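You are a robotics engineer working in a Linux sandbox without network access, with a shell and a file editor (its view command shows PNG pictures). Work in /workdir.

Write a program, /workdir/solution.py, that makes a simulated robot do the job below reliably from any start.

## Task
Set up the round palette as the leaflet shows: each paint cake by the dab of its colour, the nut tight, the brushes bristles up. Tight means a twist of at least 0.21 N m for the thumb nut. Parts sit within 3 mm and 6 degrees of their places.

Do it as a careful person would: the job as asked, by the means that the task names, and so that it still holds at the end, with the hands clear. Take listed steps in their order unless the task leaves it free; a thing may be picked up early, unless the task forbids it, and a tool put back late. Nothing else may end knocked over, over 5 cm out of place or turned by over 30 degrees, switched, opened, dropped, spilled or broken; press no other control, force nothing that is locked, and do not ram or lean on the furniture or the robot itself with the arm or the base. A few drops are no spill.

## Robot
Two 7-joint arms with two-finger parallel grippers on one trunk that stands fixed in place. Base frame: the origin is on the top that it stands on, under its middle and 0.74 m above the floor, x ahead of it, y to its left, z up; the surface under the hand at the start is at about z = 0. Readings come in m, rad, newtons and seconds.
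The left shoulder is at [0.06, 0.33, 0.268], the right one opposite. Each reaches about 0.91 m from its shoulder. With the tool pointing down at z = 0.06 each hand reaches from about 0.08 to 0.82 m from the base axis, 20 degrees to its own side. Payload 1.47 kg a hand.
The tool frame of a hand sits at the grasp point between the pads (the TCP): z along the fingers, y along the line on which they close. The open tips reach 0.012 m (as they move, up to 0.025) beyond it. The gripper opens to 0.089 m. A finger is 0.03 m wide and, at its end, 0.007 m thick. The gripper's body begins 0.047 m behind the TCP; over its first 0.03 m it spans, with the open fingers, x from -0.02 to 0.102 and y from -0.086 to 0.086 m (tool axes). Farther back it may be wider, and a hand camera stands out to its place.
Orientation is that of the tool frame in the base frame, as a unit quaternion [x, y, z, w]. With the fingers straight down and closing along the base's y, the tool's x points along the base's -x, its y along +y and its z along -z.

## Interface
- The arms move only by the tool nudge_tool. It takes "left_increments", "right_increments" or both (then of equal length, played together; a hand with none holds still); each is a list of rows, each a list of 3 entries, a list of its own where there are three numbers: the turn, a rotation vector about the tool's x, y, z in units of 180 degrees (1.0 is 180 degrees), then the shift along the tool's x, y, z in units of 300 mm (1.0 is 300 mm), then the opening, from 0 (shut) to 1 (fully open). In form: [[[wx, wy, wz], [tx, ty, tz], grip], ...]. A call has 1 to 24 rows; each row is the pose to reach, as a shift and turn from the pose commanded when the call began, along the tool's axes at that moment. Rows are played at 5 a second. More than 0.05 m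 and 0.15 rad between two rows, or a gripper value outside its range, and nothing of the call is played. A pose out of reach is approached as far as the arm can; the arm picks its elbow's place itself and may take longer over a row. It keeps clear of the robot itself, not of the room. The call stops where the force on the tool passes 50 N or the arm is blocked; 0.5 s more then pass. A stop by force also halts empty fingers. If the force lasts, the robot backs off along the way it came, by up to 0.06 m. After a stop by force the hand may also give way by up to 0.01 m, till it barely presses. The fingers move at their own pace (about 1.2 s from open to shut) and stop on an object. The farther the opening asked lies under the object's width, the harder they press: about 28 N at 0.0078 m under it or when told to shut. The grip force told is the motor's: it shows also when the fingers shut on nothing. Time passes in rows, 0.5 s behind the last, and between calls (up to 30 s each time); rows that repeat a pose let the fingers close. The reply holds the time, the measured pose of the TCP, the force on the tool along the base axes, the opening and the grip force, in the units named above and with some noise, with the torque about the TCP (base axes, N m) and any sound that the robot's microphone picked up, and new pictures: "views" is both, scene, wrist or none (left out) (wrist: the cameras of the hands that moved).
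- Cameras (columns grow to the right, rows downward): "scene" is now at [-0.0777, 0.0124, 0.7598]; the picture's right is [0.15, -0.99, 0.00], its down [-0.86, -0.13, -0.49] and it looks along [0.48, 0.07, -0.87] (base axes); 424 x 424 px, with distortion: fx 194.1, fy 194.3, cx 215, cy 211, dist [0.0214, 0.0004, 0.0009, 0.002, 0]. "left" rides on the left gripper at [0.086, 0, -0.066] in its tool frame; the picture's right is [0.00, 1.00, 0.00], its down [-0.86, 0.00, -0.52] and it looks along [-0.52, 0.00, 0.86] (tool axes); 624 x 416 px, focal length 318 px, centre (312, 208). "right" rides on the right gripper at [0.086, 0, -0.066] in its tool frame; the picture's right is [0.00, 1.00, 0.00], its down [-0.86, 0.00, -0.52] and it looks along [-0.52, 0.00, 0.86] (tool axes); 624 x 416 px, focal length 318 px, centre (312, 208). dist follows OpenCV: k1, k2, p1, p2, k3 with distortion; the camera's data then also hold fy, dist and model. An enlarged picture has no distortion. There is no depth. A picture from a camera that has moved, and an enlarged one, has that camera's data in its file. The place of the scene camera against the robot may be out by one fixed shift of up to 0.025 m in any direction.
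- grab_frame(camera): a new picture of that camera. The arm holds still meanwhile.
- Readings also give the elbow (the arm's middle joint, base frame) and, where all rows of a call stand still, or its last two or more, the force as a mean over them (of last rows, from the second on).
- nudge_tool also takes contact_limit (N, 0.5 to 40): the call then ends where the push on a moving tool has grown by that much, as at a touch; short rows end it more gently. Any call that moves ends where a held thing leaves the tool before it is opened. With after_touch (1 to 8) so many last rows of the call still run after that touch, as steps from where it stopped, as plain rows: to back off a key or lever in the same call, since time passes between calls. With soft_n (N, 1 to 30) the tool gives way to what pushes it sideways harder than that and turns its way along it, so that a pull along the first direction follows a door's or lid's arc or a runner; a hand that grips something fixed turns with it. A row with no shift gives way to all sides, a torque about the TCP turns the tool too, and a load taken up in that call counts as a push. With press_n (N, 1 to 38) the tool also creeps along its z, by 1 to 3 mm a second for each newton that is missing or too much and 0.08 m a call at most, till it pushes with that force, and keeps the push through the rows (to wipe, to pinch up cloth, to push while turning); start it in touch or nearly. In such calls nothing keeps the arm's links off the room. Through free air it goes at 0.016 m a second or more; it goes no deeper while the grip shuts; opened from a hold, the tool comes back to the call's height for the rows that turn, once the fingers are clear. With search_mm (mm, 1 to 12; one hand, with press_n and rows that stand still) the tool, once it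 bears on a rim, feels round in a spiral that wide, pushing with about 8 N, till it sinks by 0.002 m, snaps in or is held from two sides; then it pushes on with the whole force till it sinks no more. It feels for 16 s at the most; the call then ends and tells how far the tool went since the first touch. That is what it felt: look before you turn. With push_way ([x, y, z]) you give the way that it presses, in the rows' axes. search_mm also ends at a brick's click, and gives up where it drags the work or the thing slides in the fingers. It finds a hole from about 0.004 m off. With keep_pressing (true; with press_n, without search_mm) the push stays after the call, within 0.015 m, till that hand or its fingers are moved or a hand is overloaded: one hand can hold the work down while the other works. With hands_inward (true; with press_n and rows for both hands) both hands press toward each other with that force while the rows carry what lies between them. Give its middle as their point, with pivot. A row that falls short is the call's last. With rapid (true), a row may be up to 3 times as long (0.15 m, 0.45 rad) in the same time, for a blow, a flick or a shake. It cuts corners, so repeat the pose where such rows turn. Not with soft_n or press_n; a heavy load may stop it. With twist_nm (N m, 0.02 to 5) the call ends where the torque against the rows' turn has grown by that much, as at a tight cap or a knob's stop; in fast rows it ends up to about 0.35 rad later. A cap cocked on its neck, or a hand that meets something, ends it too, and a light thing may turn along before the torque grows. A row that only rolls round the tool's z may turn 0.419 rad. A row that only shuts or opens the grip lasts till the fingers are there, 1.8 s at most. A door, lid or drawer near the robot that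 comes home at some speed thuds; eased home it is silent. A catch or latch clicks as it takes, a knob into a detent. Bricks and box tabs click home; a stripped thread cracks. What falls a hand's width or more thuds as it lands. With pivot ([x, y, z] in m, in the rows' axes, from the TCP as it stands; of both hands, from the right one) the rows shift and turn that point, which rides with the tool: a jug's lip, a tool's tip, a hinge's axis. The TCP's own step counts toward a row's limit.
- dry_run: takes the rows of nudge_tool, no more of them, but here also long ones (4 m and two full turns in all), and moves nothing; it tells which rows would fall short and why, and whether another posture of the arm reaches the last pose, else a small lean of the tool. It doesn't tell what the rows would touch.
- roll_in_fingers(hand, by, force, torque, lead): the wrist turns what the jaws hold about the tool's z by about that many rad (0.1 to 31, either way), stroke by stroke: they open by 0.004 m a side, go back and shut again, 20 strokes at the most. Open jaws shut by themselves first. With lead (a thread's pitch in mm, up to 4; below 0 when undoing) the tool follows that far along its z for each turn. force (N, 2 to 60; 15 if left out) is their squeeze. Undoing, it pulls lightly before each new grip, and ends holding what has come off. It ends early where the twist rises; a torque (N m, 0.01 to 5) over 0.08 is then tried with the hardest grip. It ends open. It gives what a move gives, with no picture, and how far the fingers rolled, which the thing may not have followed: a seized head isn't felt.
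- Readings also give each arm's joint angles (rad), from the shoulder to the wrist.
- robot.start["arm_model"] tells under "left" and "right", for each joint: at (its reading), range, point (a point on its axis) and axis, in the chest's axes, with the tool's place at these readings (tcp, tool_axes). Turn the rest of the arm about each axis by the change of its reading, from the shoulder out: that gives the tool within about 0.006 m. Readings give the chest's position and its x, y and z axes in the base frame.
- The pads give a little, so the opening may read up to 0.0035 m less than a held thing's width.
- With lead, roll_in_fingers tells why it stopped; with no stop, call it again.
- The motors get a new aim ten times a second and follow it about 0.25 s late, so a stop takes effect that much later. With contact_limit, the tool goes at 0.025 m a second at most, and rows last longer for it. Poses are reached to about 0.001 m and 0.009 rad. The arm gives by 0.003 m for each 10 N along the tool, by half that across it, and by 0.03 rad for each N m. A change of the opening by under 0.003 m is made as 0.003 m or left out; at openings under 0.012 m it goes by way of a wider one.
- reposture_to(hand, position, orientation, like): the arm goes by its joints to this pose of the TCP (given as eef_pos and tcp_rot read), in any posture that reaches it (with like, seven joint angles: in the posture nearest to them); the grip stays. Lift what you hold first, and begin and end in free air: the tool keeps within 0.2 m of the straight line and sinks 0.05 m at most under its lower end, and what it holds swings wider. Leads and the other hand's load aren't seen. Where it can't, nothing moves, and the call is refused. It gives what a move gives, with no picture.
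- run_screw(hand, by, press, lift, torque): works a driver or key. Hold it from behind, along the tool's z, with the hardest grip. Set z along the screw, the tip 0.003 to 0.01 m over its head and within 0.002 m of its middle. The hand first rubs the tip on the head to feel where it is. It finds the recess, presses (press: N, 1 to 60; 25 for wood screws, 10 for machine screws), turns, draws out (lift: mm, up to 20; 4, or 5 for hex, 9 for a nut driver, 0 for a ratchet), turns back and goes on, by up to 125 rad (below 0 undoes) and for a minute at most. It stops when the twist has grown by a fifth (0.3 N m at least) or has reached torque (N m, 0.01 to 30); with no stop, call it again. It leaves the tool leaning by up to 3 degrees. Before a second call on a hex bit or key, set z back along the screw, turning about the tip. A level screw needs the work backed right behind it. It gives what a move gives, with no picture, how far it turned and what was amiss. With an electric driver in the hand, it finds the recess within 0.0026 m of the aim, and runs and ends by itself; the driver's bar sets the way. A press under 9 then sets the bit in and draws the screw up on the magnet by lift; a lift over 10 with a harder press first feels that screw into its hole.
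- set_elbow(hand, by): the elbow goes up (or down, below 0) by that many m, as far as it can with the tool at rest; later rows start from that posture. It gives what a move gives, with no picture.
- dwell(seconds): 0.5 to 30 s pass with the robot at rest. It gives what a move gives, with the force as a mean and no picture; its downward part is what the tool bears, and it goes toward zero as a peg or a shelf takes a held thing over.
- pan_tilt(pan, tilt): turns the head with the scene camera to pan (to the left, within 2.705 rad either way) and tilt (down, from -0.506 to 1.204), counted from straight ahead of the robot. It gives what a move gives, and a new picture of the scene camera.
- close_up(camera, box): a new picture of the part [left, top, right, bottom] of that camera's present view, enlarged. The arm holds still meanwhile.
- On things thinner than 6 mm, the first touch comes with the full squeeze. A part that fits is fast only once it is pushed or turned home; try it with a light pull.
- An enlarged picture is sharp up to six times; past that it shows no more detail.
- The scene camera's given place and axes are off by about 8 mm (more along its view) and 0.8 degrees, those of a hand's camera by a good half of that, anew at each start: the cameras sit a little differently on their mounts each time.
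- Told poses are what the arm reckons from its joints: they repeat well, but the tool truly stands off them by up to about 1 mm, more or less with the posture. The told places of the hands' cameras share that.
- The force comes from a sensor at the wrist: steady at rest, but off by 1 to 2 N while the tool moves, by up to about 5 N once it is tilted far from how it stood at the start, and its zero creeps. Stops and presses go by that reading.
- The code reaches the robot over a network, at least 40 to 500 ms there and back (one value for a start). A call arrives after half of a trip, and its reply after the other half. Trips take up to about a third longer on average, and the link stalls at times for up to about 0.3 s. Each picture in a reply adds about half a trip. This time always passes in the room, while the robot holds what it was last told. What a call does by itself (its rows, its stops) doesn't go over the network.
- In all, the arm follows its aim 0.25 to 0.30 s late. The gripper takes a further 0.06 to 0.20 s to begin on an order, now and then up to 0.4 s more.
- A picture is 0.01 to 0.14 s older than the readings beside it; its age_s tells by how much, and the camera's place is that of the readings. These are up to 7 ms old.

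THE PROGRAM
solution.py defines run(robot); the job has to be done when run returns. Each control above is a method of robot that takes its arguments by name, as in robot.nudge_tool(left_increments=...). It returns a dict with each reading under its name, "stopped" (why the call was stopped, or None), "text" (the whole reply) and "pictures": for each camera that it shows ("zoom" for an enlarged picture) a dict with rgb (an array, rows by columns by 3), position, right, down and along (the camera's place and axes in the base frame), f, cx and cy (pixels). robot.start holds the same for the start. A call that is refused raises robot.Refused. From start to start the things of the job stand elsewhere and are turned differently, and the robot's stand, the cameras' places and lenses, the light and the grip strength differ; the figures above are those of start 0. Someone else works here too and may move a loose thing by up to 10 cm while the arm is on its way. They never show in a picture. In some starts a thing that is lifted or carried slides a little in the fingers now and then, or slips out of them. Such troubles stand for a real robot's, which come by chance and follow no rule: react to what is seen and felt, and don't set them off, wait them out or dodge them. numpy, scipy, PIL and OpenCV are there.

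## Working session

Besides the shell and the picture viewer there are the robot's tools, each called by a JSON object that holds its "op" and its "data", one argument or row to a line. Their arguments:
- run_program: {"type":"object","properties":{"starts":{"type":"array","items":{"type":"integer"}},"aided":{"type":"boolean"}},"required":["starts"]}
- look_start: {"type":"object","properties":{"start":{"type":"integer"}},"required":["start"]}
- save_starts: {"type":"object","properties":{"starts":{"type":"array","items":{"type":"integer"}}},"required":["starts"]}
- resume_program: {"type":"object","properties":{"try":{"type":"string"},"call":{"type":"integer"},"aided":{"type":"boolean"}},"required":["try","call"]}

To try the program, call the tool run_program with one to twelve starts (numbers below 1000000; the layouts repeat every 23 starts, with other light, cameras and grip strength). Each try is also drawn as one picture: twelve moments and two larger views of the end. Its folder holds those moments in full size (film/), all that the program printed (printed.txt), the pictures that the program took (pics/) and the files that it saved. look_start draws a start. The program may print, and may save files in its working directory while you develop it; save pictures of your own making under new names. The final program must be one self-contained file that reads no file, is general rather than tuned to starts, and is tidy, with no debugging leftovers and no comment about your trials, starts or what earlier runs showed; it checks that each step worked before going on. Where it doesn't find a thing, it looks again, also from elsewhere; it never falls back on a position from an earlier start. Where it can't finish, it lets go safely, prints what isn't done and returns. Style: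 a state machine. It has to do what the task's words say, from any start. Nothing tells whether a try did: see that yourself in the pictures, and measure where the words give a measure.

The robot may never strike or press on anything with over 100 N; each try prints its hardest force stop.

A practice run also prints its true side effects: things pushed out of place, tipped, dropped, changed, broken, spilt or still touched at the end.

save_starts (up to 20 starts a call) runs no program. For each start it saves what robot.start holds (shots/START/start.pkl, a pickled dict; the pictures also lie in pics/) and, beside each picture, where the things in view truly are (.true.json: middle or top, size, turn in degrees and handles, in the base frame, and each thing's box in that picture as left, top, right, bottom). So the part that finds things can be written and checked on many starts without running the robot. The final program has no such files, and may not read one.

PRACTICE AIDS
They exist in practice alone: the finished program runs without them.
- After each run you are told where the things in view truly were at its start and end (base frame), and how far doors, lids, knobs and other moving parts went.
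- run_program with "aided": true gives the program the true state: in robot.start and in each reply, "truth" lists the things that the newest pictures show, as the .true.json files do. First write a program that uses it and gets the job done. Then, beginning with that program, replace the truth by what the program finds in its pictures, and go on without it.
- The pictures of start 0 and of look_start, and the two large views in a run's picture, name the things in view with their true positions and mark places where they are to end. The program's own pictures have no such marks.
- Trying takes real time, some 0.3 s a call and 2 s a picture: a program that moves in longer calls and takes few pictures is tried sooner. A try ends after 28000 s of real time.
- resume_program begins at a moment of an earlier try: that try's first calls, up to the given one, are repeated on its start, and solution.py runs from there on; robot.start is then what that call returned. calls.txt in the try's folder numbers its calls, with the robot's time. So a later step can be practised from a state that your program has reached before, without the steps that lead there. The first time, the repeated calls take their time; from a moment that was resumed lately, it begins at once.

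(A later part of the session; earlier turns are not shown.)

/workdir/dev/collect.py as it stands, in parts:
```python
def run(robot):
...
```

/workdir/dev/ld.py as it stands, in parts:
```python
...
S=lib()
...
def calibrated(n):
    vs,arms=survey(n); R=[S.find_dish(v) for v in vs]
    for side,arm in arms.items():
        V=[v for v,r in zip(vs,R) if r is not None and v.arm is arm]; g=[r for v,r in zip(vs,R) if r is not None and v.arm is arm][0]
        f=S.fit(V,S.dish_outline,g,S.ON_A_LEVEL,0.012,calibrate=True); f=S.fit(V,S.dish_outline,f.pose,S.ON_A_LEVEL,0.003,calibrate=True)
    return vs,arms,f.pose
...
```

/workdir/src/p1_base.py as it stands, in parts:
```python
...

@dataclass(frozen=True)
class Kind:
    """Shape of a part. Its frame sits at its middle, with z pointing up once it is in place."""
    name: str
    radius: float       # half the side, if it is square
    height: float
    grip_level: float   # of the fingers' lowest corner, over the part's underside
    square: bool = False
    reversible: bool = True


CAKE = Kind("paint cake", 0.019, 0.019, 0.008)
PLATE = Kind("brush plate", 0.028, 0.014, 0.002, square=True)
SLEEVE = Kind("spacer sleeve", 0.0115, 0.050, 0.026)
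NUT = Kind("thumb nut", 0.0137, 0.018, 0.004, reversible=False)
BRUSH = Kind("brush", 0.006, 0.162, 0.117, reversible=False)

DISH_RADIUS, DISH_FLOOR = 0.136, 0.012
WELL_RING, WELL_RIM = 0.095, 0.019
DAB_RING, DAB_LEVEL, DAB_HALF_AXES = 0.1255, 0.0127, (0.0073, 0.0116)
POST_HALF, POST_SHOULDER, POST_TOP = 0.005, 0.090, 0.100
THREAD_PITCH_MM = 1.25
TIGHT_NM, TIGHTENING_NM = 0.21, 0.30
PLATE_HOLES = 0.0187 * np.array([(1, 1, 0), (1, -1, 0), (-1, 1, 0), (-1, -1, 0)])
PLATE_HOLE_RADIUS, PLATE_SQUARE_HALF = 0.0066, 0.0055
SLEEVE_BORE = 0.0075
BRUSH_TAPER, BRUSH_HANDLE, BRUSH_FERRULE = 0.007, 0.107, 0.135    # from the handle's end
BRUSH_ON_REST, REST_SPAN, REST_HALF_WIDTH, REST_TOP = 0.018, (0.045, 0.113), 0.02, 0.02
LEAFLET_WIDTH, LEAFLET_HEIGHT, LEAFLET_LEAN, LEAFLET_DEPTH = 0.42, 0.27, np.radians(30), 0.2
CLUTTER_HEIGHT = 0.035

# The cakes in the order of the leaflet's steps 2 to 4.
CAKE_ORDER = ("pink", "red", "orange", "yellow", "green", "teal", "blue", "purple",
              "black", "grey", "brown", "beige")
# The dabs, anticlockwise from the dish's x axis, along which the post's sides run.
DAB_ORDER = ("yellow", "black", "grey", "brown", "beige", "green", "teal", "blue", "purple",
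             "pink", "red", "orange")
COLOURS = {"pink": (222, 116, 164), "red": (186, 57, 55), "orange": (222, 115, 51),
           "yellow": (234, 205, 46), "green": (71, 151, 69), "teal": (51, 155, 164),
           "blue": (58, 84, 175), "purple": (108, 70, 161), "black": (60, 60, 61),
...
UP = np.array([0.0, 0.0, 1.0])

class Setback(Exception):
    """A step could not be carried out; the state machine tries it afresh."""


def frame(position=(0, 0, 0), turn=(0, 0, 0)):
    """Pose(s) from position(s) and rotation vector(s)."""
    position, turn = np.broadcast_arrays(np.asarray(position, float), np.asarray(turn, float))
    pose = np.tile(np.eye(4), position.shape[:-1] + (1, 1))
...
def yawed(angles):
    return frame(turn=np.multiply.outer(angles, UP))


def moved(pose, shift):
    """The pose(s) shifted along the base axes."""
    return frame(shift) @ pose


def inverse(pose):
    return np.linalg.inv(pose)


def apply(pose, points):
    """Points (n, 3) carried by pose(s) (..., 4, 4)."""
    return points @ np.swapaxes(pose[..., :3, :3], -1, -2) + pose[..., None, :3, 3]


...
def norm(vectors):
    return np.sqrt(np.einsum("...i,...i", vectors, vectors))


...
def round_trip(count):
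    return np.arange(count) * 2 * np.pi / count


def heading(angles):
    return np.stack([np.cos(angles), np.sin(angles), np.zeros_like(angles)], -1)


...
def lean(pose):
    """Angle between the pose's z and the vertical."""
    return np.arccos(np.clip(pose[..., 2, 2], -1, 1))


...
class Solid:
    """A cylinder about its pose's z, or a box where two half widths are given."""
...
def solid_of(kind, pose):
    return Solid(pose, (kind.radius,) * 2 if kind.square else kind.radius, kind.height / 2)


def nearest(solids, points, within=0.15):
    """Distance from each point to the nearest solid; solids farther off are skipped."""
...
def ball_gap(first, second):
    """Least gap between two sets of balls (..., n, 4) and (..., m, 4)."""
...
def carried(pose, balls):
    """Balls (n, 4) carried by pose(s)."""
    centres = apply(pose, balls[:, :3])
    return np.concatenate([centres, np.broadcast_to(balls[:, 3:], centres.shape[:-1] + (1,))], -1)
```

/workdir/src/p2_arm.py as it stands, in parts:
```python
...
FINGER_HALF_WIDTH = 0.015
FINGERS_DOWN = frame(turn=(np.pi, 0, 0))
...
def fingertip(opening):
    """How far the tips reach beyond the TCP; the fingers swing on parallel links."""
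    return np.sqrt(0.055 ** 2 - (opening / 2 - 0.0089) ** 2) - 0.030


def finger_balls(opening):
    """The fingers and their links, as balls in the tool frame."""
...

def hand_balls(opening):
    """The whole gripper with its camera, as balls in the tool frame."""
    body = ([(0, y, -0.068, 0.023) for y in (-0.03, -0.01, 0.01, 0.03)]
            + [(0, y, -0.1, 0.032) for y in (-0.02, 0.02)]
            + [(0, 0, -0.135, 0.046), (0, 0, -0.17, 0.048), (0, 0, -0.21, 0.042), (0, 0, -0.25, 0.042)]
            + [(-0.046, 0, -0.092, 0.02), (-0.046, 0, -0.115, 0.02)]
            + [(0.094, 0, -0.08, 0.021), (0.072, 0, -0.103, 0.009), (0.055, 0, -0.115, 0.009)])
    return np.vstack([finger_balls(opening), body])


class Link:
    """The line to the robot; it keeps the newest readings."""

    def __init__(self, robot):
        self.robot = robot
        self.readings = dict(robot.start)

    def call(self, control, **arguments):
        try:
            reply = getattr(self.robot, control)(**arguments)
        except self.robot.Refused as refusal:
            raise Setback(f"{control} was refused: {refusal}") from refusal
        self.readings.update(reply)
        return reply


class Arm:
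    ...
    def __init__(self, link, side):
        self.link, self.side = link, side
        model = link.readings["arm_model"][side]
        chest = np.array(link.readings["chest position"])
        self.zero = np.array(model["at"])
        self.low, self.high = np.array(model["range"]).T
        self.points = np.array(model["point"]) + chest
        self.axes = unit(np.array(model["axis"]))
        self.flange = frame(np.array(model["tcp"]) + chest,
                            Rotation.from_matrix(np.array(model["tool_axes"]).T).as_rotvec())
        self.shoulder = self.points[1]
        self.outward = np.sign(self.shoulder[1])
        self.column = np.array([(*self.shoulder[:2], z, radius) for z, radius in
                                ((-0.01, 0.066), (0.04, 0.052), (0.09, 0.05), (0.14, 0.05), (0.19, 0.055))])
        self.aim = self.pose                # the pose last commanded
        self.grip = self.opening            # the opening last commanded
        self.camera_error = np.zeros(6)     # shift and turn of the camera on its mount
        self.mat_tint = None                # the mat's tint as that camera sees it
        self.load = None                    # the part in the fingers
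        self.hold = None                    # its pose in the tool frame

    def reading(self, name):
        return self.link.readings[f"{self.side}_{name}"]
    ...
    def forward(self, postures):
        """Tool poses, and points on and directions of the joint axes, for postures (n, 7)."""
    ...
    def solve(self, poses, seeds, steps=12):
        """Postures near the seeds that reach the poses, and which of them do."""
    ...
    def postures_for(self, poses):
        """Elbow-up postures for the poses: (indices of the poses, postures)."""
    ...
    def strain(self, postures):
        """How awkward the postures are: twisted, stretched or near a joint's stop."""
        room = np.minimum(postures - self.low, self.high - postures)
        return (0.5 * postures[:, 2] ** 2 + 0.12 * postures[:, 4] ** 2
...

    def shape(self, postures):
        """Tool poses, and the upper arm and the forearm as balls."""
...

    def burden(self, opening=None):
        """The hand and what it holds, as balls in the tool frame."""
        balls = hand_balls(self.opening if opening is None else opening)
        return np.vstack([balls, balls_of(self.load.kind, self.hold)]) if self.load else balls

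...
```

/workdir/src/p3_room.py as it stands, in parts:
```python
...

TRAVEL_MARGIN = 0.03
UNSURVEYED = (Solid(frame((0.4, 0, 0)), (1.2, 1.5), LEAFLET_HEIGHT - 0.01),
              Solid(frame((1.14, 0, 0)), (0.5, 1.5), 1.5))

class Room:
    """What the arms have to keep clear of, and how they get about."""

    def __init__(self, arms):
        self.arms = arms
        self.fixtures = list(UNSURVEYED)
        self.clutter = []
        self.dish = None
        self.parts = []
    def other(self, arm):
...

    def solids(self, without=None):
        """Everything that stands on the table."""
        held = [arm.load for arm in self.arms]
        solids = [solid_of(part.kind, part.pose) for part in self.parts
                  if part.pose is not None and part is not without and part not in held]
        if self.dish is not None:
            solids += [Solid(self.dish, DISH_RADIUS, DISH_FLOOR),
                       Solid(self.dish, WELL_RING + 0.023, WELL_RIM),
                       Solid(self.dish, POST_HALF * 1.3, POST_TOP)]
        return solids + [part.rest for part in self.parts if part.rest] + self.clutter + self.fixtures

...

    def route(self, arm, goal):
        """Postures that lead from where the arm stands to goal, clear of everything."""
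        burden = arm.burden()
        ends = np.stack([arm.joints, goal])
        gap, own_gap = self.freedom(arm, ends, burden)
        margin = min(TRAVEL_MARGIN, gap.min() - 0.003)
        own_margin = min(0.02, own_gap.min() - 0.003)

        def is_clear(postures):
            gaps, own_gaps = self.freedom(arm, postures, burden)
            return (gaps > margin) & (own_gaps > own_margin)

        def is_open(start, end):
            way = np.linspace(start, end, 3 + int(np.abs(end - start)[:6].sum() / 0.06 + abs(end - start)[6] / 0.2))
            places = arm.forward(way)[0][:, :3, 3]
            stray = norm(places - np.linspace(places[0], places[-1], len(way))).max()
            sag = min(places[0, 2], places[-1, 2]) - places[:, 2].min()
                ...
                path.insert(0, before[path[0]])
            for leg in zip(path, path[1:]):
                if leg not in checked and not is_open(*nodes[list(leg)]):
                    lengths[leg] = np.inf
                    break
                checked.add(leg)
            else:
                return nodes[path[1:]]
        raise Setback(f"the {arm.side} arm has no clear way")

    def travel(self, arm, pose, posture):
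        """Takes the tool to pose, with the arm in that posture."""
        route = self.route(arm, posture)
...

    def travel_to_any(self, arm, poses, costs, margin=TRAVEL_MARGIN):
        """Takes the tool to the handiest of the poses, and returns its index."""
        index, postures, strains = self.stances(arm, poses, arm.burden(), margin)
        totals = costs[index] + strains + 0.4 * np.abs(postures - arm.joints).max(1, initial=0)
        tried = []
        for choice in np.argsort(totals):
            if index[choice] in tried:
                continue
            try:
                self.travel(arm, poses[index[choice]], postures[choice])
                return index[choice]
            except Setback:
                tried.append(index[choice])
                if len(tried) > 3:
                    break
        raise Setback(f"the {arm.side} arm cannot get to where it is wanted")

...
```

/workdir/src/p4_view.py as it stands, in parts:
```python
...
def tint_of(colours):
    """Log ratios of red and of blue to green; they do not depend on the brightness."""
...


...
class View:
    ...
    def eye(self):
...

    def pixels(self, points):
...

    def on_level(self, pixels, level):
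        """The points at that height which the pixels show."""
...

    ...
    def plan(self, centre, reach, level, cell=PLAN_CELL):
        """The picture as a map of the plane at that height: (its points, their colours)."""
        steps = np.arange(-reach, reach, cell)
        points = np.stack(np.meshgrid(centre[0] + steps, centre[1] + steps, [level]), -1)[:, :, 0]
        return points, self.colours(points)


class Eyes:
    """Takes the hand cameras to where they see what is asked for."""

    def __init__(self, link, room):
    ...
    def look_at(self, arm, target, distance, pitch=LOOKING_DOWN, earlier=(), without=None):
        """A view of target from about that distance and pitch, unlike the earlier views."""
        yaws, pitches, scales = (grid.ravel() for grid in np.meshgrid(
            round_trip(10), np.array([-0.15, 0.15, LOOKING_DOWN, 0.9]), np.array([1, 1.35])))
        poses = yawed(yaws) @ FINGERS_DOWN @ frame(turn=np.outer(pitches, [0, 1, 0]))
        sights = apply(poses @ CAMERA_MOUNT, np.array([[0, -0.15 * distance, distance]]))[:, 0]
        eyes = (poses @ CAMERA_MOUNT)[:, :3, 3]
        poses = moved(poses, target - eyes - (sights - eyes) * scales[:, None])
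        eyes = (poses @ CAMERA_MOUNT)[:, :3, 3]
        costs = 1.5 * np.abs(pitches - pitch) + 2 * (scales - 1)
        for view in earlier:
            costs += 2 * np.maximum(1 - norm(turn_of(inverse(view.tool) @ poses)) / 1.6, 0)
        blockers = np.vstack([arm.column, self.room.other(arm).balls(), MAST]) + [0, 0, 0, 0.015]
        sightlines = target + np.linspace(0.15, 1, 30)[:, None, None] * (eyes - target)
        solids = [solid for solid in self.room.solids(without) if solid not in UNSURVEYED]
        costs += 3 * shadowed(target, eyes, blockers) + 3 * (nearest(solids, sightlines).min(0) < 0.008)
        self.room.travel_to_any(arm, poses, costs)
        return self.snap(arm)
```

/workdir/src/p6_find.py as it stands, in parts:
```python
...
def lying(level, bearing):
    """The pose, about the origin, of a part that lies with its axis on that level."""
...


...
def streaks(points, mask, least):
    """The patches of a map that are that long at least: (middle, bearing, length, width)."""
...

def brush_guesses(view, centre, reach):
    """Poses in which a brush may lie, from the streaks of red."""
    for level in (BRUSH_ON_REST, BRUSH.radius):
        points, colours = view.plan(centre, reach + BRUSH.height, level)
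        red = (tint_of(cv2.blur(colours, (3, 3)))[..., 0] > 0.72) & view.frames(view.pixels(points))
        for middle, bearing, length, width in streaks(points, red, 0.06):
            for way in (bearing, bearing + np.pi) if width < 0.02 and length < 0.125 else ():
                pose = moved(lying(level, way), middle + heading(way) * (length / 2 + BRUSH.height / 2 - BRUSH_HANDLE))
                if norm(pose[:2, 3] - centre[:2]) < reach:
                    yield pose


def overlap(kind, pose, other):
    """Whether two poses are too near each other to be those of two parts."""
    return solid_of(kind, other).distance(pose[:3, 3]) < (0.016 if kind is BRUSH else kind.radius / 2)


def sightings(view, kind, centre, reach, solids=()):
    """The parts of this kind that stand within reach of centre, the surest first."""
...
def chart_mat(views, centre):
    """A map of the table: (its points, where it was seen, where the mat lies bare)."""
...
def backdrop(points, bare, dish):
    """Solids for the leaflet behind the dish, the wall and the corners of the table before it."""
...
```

View /workdir/pics/m.png

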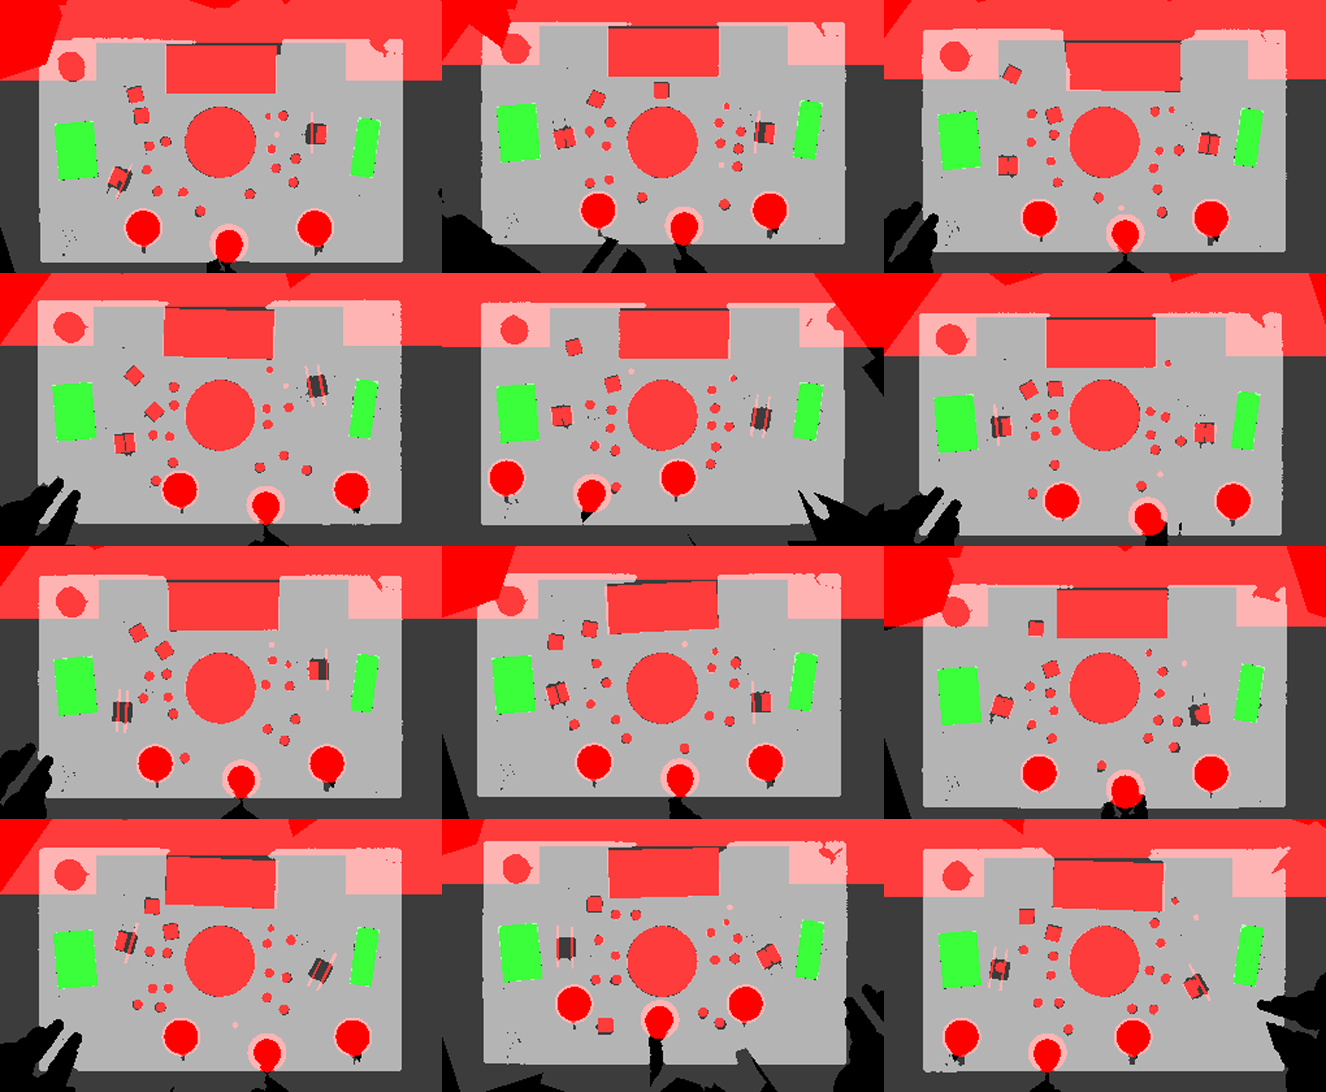

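View /workdir/pics/m2.png

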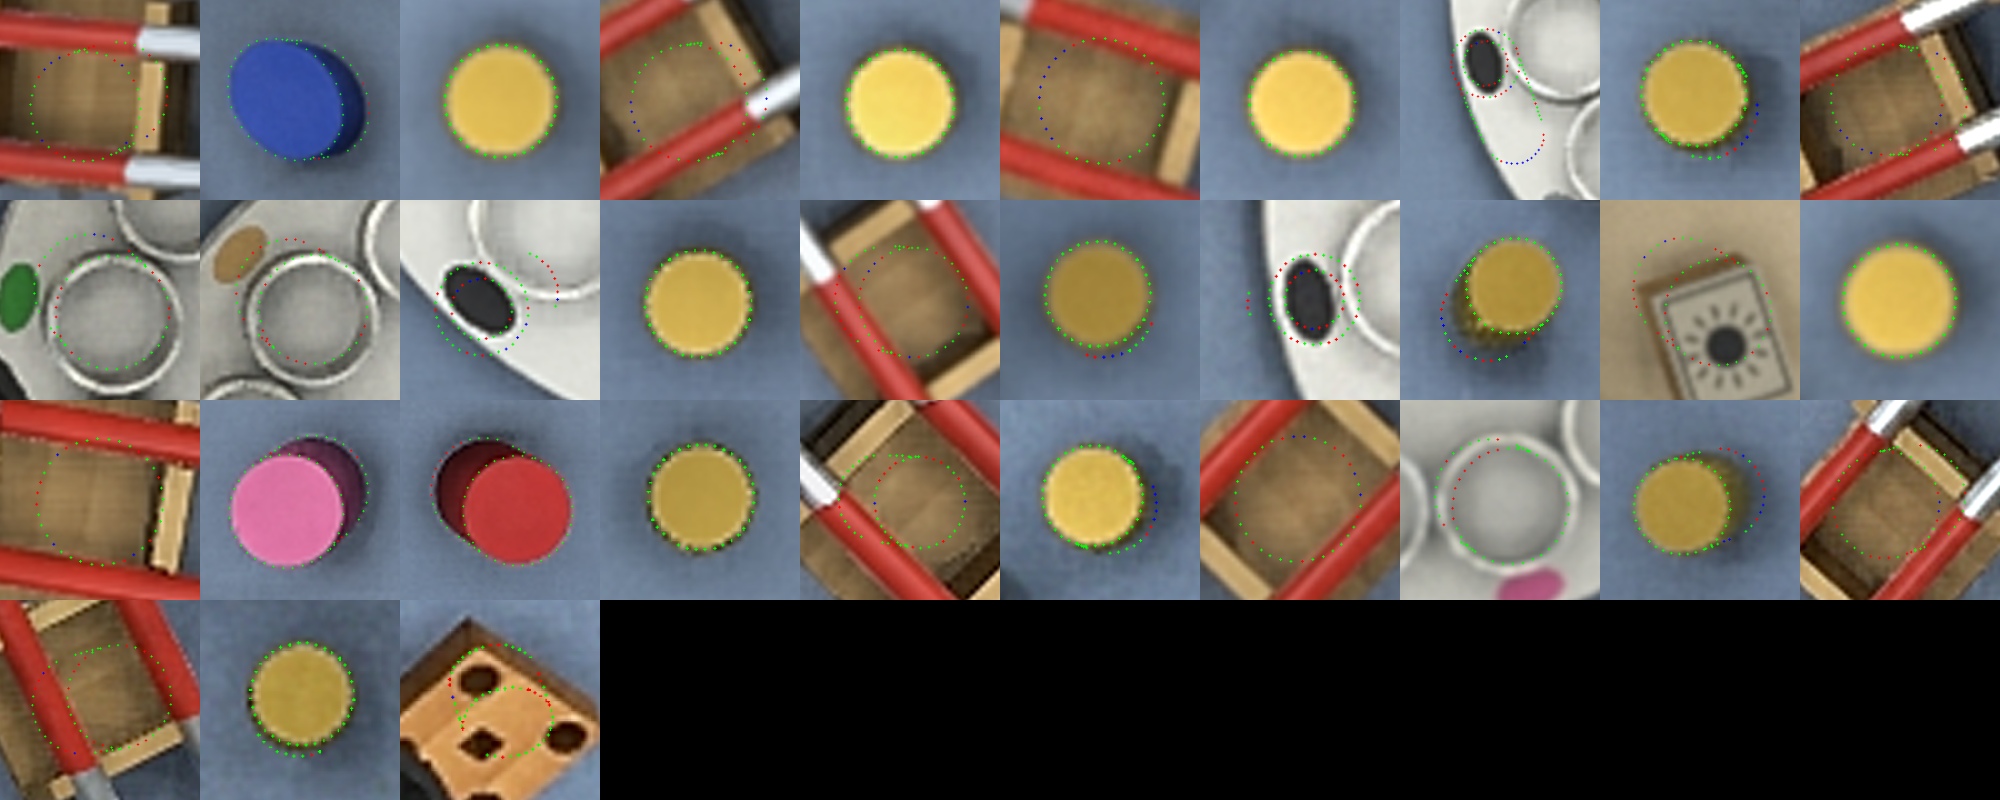

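```bash
cd /workdir; python - <<'E'
import re
p='src/p1_base.py'; s=open(p).read()
a=s.index('@dataclass(frozen=True)\nclass Kind'); b=s.index('DISH_RADIUS, DISH_FLOOR')
s=s[:a]+'''@dataclass(frozen=True)
class Grip:
    """A way to hold an upright part: the fingers close along its y."""
    pitch: float        # of the fingers from straight down; above 0 the camera is on top
    depth: float        # how far the fingers' leading corner passes the part's axis
    level: float        # of the fingers' lowest corner, over the part's underside
    cost: float


@dataclass(frozen=True)
class Kind:
    """Shape of a part. Its frame sits at its middle, with z pointing up once it is in place."""
    name: str
    radius: float       # half the side, if it is square
    height: float
    drop: float         # from this far over its seat it slides home when it is let go
    grips: tuple
    square: bool = False
    reversible: bool = True


CAKE = Kind("paint cake", 0.019, 0.019, 0.0045, (
    Grip(0, 0.015, 0.008, 0), Grip(0.3, 0.021, 0.008, 0.6), Grip(-0.3, 0.021, 0.008, 1),
    Grip(0.6, 0.021, 0.008, 1.4), Grip(0.9, 0.016, 0.008, 2.5)))
PLATE = Kind("brush plate", 0.028, 0.014, 0.006, (
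    Grip(0.54, 0.012, 0.002, 0), Grip(0.72, 0.014, 0.002, 0.5), Grip(0.3, 0.018, 0.002, 0.5),
    Grip(0, 0.015, 0.002, 0.8), Grip(-0.5, 0.010, 0.002, 2)), square=True)
SLEEVE = Kind("spacer sleeve", 0.0115, 0.050, 0.01, (
    Grip(0, 0.015, 0.026, 0), Grip(0.35, 0.019, 0.022, 0.6), Grip(-0.3, 0.019, 0.022, 1),
    Grip(0.8, 0.009, 0.012, 2), Grip(-0.8, 0.009, 0.012, 2.5), Grip(1.1, 0.009, 0.016, 2.5)))
NUT = Kind("thumb nut", 0.0137, 0.018, 0.0088, (
    Grip(0, 0.015, 0.004, 0), Grip(0.4, 0.021, 0.003, 3), Grip(0.8, 0.012, -0.001, 5),
    Grip(-0.8, 0.012, -0.001, 5)), reversible=False)
BRUSH = Kind("brush", 0.006, 0.162, 0.009, (
    Grip(-0.75, 0.007, 0.105, 0), Grip(-1.0, 0.007, 0.106, 0.7), Grip(-1.2, 0.006, 0.109, 2),
    Grip(-1.0, 0.0045, 0.094, 1.5), Grip(-1.2, 0.0045, 0.094, 2.5), Grip(1.35, 0.0045, 0.095, 4),
    Grip(1.4, 0.007, 0.117, 6)), reversible=False)

'''+s[b:]
s=s.replace('''class Setback(Exception):
    """A step could not be carried out; the state machine tries it afresh."""
''','''class Setback(Exception):
    """A step could not be carried out; the state machine tries it afresh."""


class NoWay(Setback):
    """A move could not be planned or was refused; nothing has moved."""
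''')
open(p,'w').write(s)

p='src/p2_arm.py'; s=open(p).read()
s=s.replace('raise Setback(f"{control} was refused','raise NoWay(f"{control} was refused')
a=s.index('def hand_balls'); b=s.index('class Link')
s=s[:a]+'''def hand_balls(opening):
    return np.vstack([finger_balls(opening), GRIPPER_BODY])


'''+s[b:]
s=s.replace('''MAST = ''','''GRIPPER_BODY = np.array([(0, y, -0.068, 0.023) for y in (-0.03, -0.01, 0.01, 0.03)]
                        + [(0, y, -0.1, 0.032) for y in (-0.02, 0.02)]
                        + [(0, 0, -0.135, 0.046), (0, 0, -0.17, 0.048), (0, 0, -0.21, 0.042), (0, 0, -0.25, 0.042)]
                        + [(-0.046, 0, -0.092, 0.02), (-0.046, 0, -0.115, 0.02)]
                        + [(0.094, 0, -0.08, 0.021), (0.072, 0, -0.103, 0.009), (0.055, 0, -0.115, 0.009)])
MAST = ''')
s=s.replace("        self.hold = None                    # its pose in the tool frame\n","        self.hold = None                    # its pose in the tool frame\n        self.at_rest = self.balls()         # where the arm stands while the other one works\n")
s=s.replace('''    def burden(self, opening=None):
        """The hand and what it holds, as balls in the tool frame."""
        balls = hand_balls(self.opening if opening is None else opening)
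''','''    def burden(self):
        """The hand and what it holds, as balls in the tool frame."""
        balls = hand_balls(self.opening)
''')
open(p,'w').write(s)

p='src/p3_room.py'; s=open(p).read()
a=s.index('    def solids(self'); b=s.index('    def route(self')
s=s[:a]+'''    def place_dish(self, pose):
        self.dish = pose
        for part in self.parts:
            if part.seat is not None:
                part.pose = pose @ part.seat

    def uprights(self, without=None):
        """Everything that stands out from the table and from the dish's floor."""
        held = [arm.load for arm in self.arms]
        solids = [solid_of(part.kind, part.pose) for part in self.parts
                  if part.merit and part is not without and part not in held]
        if self.dish is not None:
            solids += [Solid(self.dish, POST_HALF * 1.3, POST_TOP)]
        return solids + self.clutter + self.fixtures

    def solids(self, without=None):
        solids = self.uprights(without) + [part.rest for part in self.parts if part.rest]
        if self.dish is not None:
            solids += [Solid(self.dish, DISH_RADIUS, DISH_FLOOR), Solid(self.dish, WELL_RING + 0.023, WELL_RIM)]
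        return solids

    def clearance(self, balls, without=None):
        """Least gap between each set of balls (..., n, 4) and the table with all on it."""
        gaps = np.minimum(nearest(self.solids(without), balls[..., :3], 0.1), balls[..., 2])
        return (gaps - balls[..., 3]).min(-1)

    def freedom(self, arm, postures, burden, without=None):
        """For each posture: the least gap to the room, and that to the robot itself."""
        tools, upper, lower = arm.shape(postures)
        hand = carried(tools, burden)
        outer = np.concatenate([hand, lower], 1)
        whole = np.concatenate([outer, upper], 1)
        return (self.clearance(np.concatenate([outer, upper[:, 4:]], 1), without),
                np.minimum.reduce([ball_gap(whole, np.vstack([MAST, self.other(arm).at_rest])),
                                   ball_gap(outer, arm.column), ball_gap(outer, upper[:, :4]),
                                   ball_gap(hand, upper)]))

    def stances(self, arm, poses, burden, margin, without=None):
        """The ways to put the tool at the poses: (indices of the poses, postures, costs)."""
        roomy = np.flatnonzero(self.clearance(carried(poses, burden), without) > margin)
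        if not len(roomy):
            return roomy, np.zeros((0, 7)), np.zeros(0)
        index, postures = arm.postures_for(poses[roomy])
        if not len(index):
            return index, postures, np.zeros(0)
        gap, own_gap = self.freedom(arm, postures, burden, without)
        costs = arm.strain(postures) + 40 * np.maximum(0.04 - own_gap, 0) + 40 * np.maximum(0.02 - gap, 0)
        good = (gap > margin) & (own_gap > OWN_MARGIN)
        return roomy[index[good]], postures[good], costs[good]

    def finger_room(self, poses, opening, part):
        """The gap beside the fingers as they come down to the poses; below 0 if they hit."""
        fingers = finger_balls(opening)
        lowest, *higher = (self.clearance(carried(moved(poses, rise * UP), fingers), part)
                           for rise in (0, 0.005, 0.02, 0.04))
        body = np.vstack([MAST, *[arm.column for arm in self.arms]])
        return np.where(lowest > -0.001, np.minimum(np.min(higher, 0), ball_gap(carried(poses, fingers), body)), -1)

    def descents(self, arm, poses, rise, opening, part):
        """The ways to bring the hand down to the poses from rise above them, cheapest first."""
        gaps = self.finger_room(poses, opening, part)
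        roomy = np.flatnonzero(gaps > 0.002)
        if not len(roomy):
            return []
        body = np.vstack([finger_balls(opening).reshape(2, -1, 4)[:, -3:].reshape(-1, 4), GRIPPER_BODY])
        index, postures, costs = self.stances(arm, poses[roomy], body, 0.003, part)
        if not len(index):
            return []
        index = roomy[index]
        tops = moved(poses[index], rise * UP)
        postures, reached = arm.solve(tops, postures)
        gap, own_gap = self.freedom(arm, postures, body)
        costs += 0.5 * arm.strain(postures) + 500 * np.maximum(0.0055 - gaps[index], 0) + 40 * np.maximum(0.04 - own_gap, 0)
        return [Descent(costs[way], index[way], tops[way], postures[way]) for way in np.argsort(costs)
                if reached[way] and gap[way] > 0.003 and own_gap[way] > OWN_MARGIN]

'''+s[b:]
s=s.replace('''class Room:''','''@dataclass
class Descent:
    """A way down to one of several poses."""
    cost: float
    index: int
    top: np.ndarray         # the pose that it starts from
    posture: np.ndarray


class Room:''')
s=s.replace("TRAVEL_MARGIN = 0.03\n","TRAVEL_MARGIN, OWN_MARGIN, TRAVEL_FLOOR = 0.03, 0.008, 0.06\n")
s=s.replace('''        def is_clear(postures):
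            gaps, own_gaps = self.freedom(arm, postures, burden)
            return (gaps > margin) & (own_gaps > own_margin)
''','''        floor = min(TRAVEL_FLOOR, lowest(ends).min() - 0.003)

        def is_clear(postures):
            gaps, own_gaps = self.freedom(arm, postures, burden)
            return (gaps > margin) & (own_gaps > own_margin) & (lowest(postures) > floor)
''').replace('''        burden = arm.burden()
        ends =''','''        burden = arm.burden()

        def lowest(postures):
            return (apply(arm.forward(postures)[0], burden[:, :3])[..., 2] - burden[:, 3]).min(1)

        ends =''').replace("own_gap.min() - 0.003)\n\n        floor","own_gap.min() - 0.003)\n        floor")
s=s.replace('raise Setback(f"the {arm.side} arm has no clear way")','raise NoWay(f"the {arm.side} arm has no clear way")')
a=s.index('    def travel_to_any')
s=s[:a]+'''    def travel_by_any(self, arm, ways):
        """Takes the arm to the top of the first of the descents that it can get to."""
        tried = []
        for way in ways:
            if way.index not in tried and len(tried) < 6:
                try:
                    self.travel(arm, way.top, way.posture)
                    return way
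                except NoWay:
                    tried.append(way.index)
        raise NoWay(f"the {arm.side} arm cannot get to where it is wanted")

    def travel_to_any(self, arm, poses, costs):
        """Takes the tool to the handiest of the poses."""
        index, postures, strains = self.stances(arm, poses, arm.burden(), TRAVEL_MARGIN)
        totals = costs[index] + strains + 0.4 * np.abs(postures - arm.joints).max(1, initial=0)
        self.travel_by_any(arm, [Descent(totals[way], index[way], poses[index[way]], postures[way])
                                 for way in np.argsort(totals)])

    def park(self, arm):
        """Takes the arm up and aside, out of the way of the other one."""
        spot = arm.shoulder * [1, 1, 0] + (0.17, 0.33 * arm.outward, 0.37)
        if norm(arm.pose[:3, 3] - spot) > 0.02:
            self.travel_to_any(arm, moved(yawed(round_trip(6)) @ FINGERS_DOWN, spot), np.zeros(6))
        arm.at_rest = arm.balls()

    def make_way_for(self, arm):
        self.park(self.other(arm))

'''
open(p,'w').write(s)

p='src/p4_view.py'; s=open(p).read()
s=s.replace("        yaws, pitches, scales =","        self.room.make_way_for(arm)\n        yaws, pitches, scales =")
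s=s.replace("solids = [solid for solid in self.room.solids(without) if solid not in UNSURVEYED]","solids = [solid for solid in self.room.uprights(without) if solid not in UNSURVEYED]")
s=s.replace('''        points = np.stack(np.meshgrid(centre[0] + steps, centre[1] + steps, [level]), -1)[:, :, 0]
        return points, self.colours(points)
''','''        points = np.stack(np.meshgrid(centre[0] + steps, centre[1] + steps, [level]), -1)[:, :, 0]
        pose = self.pose
        lens = np.array([[self.focal, 0, self.centre[0]], [0, self.focal, self.centre[1]], [0, 0, 1]])
        warp = lens @ pose[:3, :3].T @ np.c_[[cell, 0, 0], [0, cell, 0], points[0, 0] - pose[:3, 3]]
        return points, cv2.warpPerspective(self.image, warp, points.shape[:2],
                                           flags=cv2.INTER_LINEAR | cv2.WARP_INVERSE_MAP)
''')
open(p,'w').write(s)

p='src/p6_find.py'; s=open(p).read()
a=s.index('def brush_guesses'); b=s.index('def overlap')
s=s[:a]+'''def brush_guesses(view, centre, reach):
    """Poses in which a brush may lie, from the streaks of red; on a rest it has wood beside it."""
    points, colours = view.plan(centre, reach + BRUSH.height, BRUSH_ON_REST)
    red = tint_of(cv2.blur(colours, (3, 3)))[..., 0] > 0.72
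    for middle, bearing, length, width in streaks(points, red, 0.06):
        for way in (bearing, bearing + np.pi) if width < 0.02 and length < 0.125 else ():
            collar = middle + heading(way) * length / 2 + BRUSH_ON_REST * UP
            beside = np.array([collar - heading(way) * back + heading(way + np.pi / 2) * side
                               for back in (0.015, 0.025, 0.035) for side in (-0.012, 0.012)])
            on_rest = np.median(tint_of(view.colours(beside)) @ [1, -1]) > 0.2
            level = BRUSH_ON_REST if on_rest else BRUSH.radius
            collar = view.on_level(view.pixels(collar), level) * [1, 1, 0]
            pose = moved(lying(level, way), collar + heading(way) * (BRUSH.height / 2 - BRUSH_HANDLE))
            if norm(pose[:2, 3] - centre[:2]) < reach:
                yield pose


'''+s[b:]
open(p,'w').write(s)
E
cat > src/p7_grip.py <<'E'
# ---------------------------------------------------------------------------------------------
# Choosing a grip
# ---------------------------------------------------------------------------------------------

PICK_RISE = 0.075
FINGER_PLAY, RELEASE_PLAY, SQUEEZE = 0.014, 0.009, 0.008


@dataclass
class Slot:
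    """Where a part belongs."""
    pose: np.ndarray        # in the dish's frame
    mouth: float            # how far over its seat the part first meets the well, post or hole

    def rise(self, kind):
        """How far over its seat the part arrives: clear of the post."""
        return max(self.mouth + 0.03, POST_TOP + 0.015 - self.pose[2, 3] + kind.height / 2)


def hold_for(kind, grip):
    """The pose of a part in the frame of the tool that grips it so."""
    tool = FINGERS_DOWN @ frame(turn=(0, grip.pitch, 0))
    across = np.copysign(grip.depth - FINGER_HALF_WIDTH * np.cos(grip.pitch), grip.pitch)
    level = grip.level - kind.height / 2 + FINGER_HALF_WIDTH * np.sin(abs(grip.pitch))
    return inverse(moved(tool, np.array([across, 0, level]) - fingertip(2 * kind.radius) * tool[:3, 2]))


def spins(kind, count=18):
    """The turns about its axis that leave a part as it is."""
    return yawed(round_trip(4 if kind.square else count))


def pick_ways(room, arm, part, hold):
    """The ways to take a part from where it lies, so that it sits in the fingers at hold."""
    kind, turns = part.kind, spins(part.kind)
    if kind.reversible:
        turns = np.concatenate([turns, turns @ FINGERS_DOWN])
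    tools = part.pose @ turns @ inverse(hold)
    level = 0.35 if lean(part.pose) % np.pi < 0.7 or lean(part.pose) > np.pi - 0.7 else 0.1
    tools = tools[(np.abs(tools[:, 2, 1]) < level) & (tools[:, 2, 2] < -0.6)]
    return room.descents(arm, tools, PICK_RISE, 2 * kind.radius + FINGER_PLAY, part) if len(tools) else []


def place_ways(room, arm, part, hold, slot):
    """The ways to bring a part that sits in the fingers at hold to its slot."""
    tools = room.dish @ slot.pose @ spins(part.kind) @ inverse(hold)
    return room.descents(arm, tools, slot.rise(part.kind), 2 * part.kind.radius + RELEASE_PLAY, part)


def choose_grip(room, part, slot, habit, failed=()):
    """The best (arm, grip, ways to pick) that also gets the part into its slot."""
    best, best_cost = None, np.inf
    for grip in sorted(part.kind.grips, key=lambda grip: grip.cost):
        hold = hold_for(part.kind, grip)
        for arm in room.arms:
            cost = grip.cost + 0.3 * (arm is not habit) + 2 * failed.count((arm, grip))
            picks = pick_ways(room, arm, part, hold) if cost < best_cost else []
            if not picks or cost + picks[0].cost >= best_cost:
                continue
            places = place_ways(room, arm, part, hold, slot)
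            if places and cost + picks[0].cost + places[0].cost < best_cost:
                best, best_cost = (arm, grip, picks), cost + picks[0].cost + places[0].cost
    if best is None:
        raise NoWay(f"no hand can take the {part} to its place")
    return best

E
cat > /tmp/a.py <<'E'
import sys,time; sys.path.insert(0,'/workdir/dev')
from ld import *
import cProfile,pstats
vs,arms,dish=calibrated(3); P,seen,bare=S.chart_mat(vs,dish[:3,3]); B=S.backdrop(P,bare,dish)
def f():
  for v in vs:
    for kind in (S.CAKE,S.PLATE,S.SLEEVE,S.NUT,S.BRUSH):
        r=S.sightings(v,kind,v.on_level(v.centre,0),v.eye[2]*0.9,B)
        if kind is S.BRUSH: print([(round(s.pose[2,3],3),round(s.merit,2)) for s in r],end='')
cProfile.run('f()','/tmp/prof'); pstats.Stats('/tmp/prof').sort_stats('tottime').print_stats(8)
E
python /tmp/a.py | sed 's/np.float64//g' | cut -c1-900
```

```text
[][((0.018), (0.89)), ((0.018), (0.88))][][((0.018), (0.76))][][((0.006), (0.78)), ((0.018), (0.72))][][][][((0.018), (0.7))][((0.018), (0.73))][][((0.018), (0.72)), ((0.018), (0.62))][][((0.018), (0.74))][((0.018), (0.87)), ((0.018), (0.86))]Wed Dec 30 18:42:31 2026    /tmp/prof

         10442916 function calls (10406715 primitive calls) in 22.228 seconds

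   Ordered by: internal time
   List reduced from 355 to 8 due to restriction <8>

   ncalls  tottime  percall  cumtime  percall filename:lineno(function)
      416    6.573    0.016    6.573    0.016 {filter2D}
   200623    1.642    0.000    1.642    0.000 {method 'reduce' of 'numpy.ufunc' objects}
    96954    1.008    0.000    2.141    0.000 /tmp/S.py:104(frame)
      128    0.544    0.004    0.544    0.004 {built-in method scipy.ndimage._nd_image.min_or_max_filter1d}
    44332    0.477    0.000    1.578    0.000 /tmp/S.py:762(pixels)
    35579    0.383    0.000    0.755    0.000 /tmp/S.py:186(distance)
      976    0.362    0.000    0.362    0.000 {method 'argmax' of 'numpy.ndarray' objects}
```

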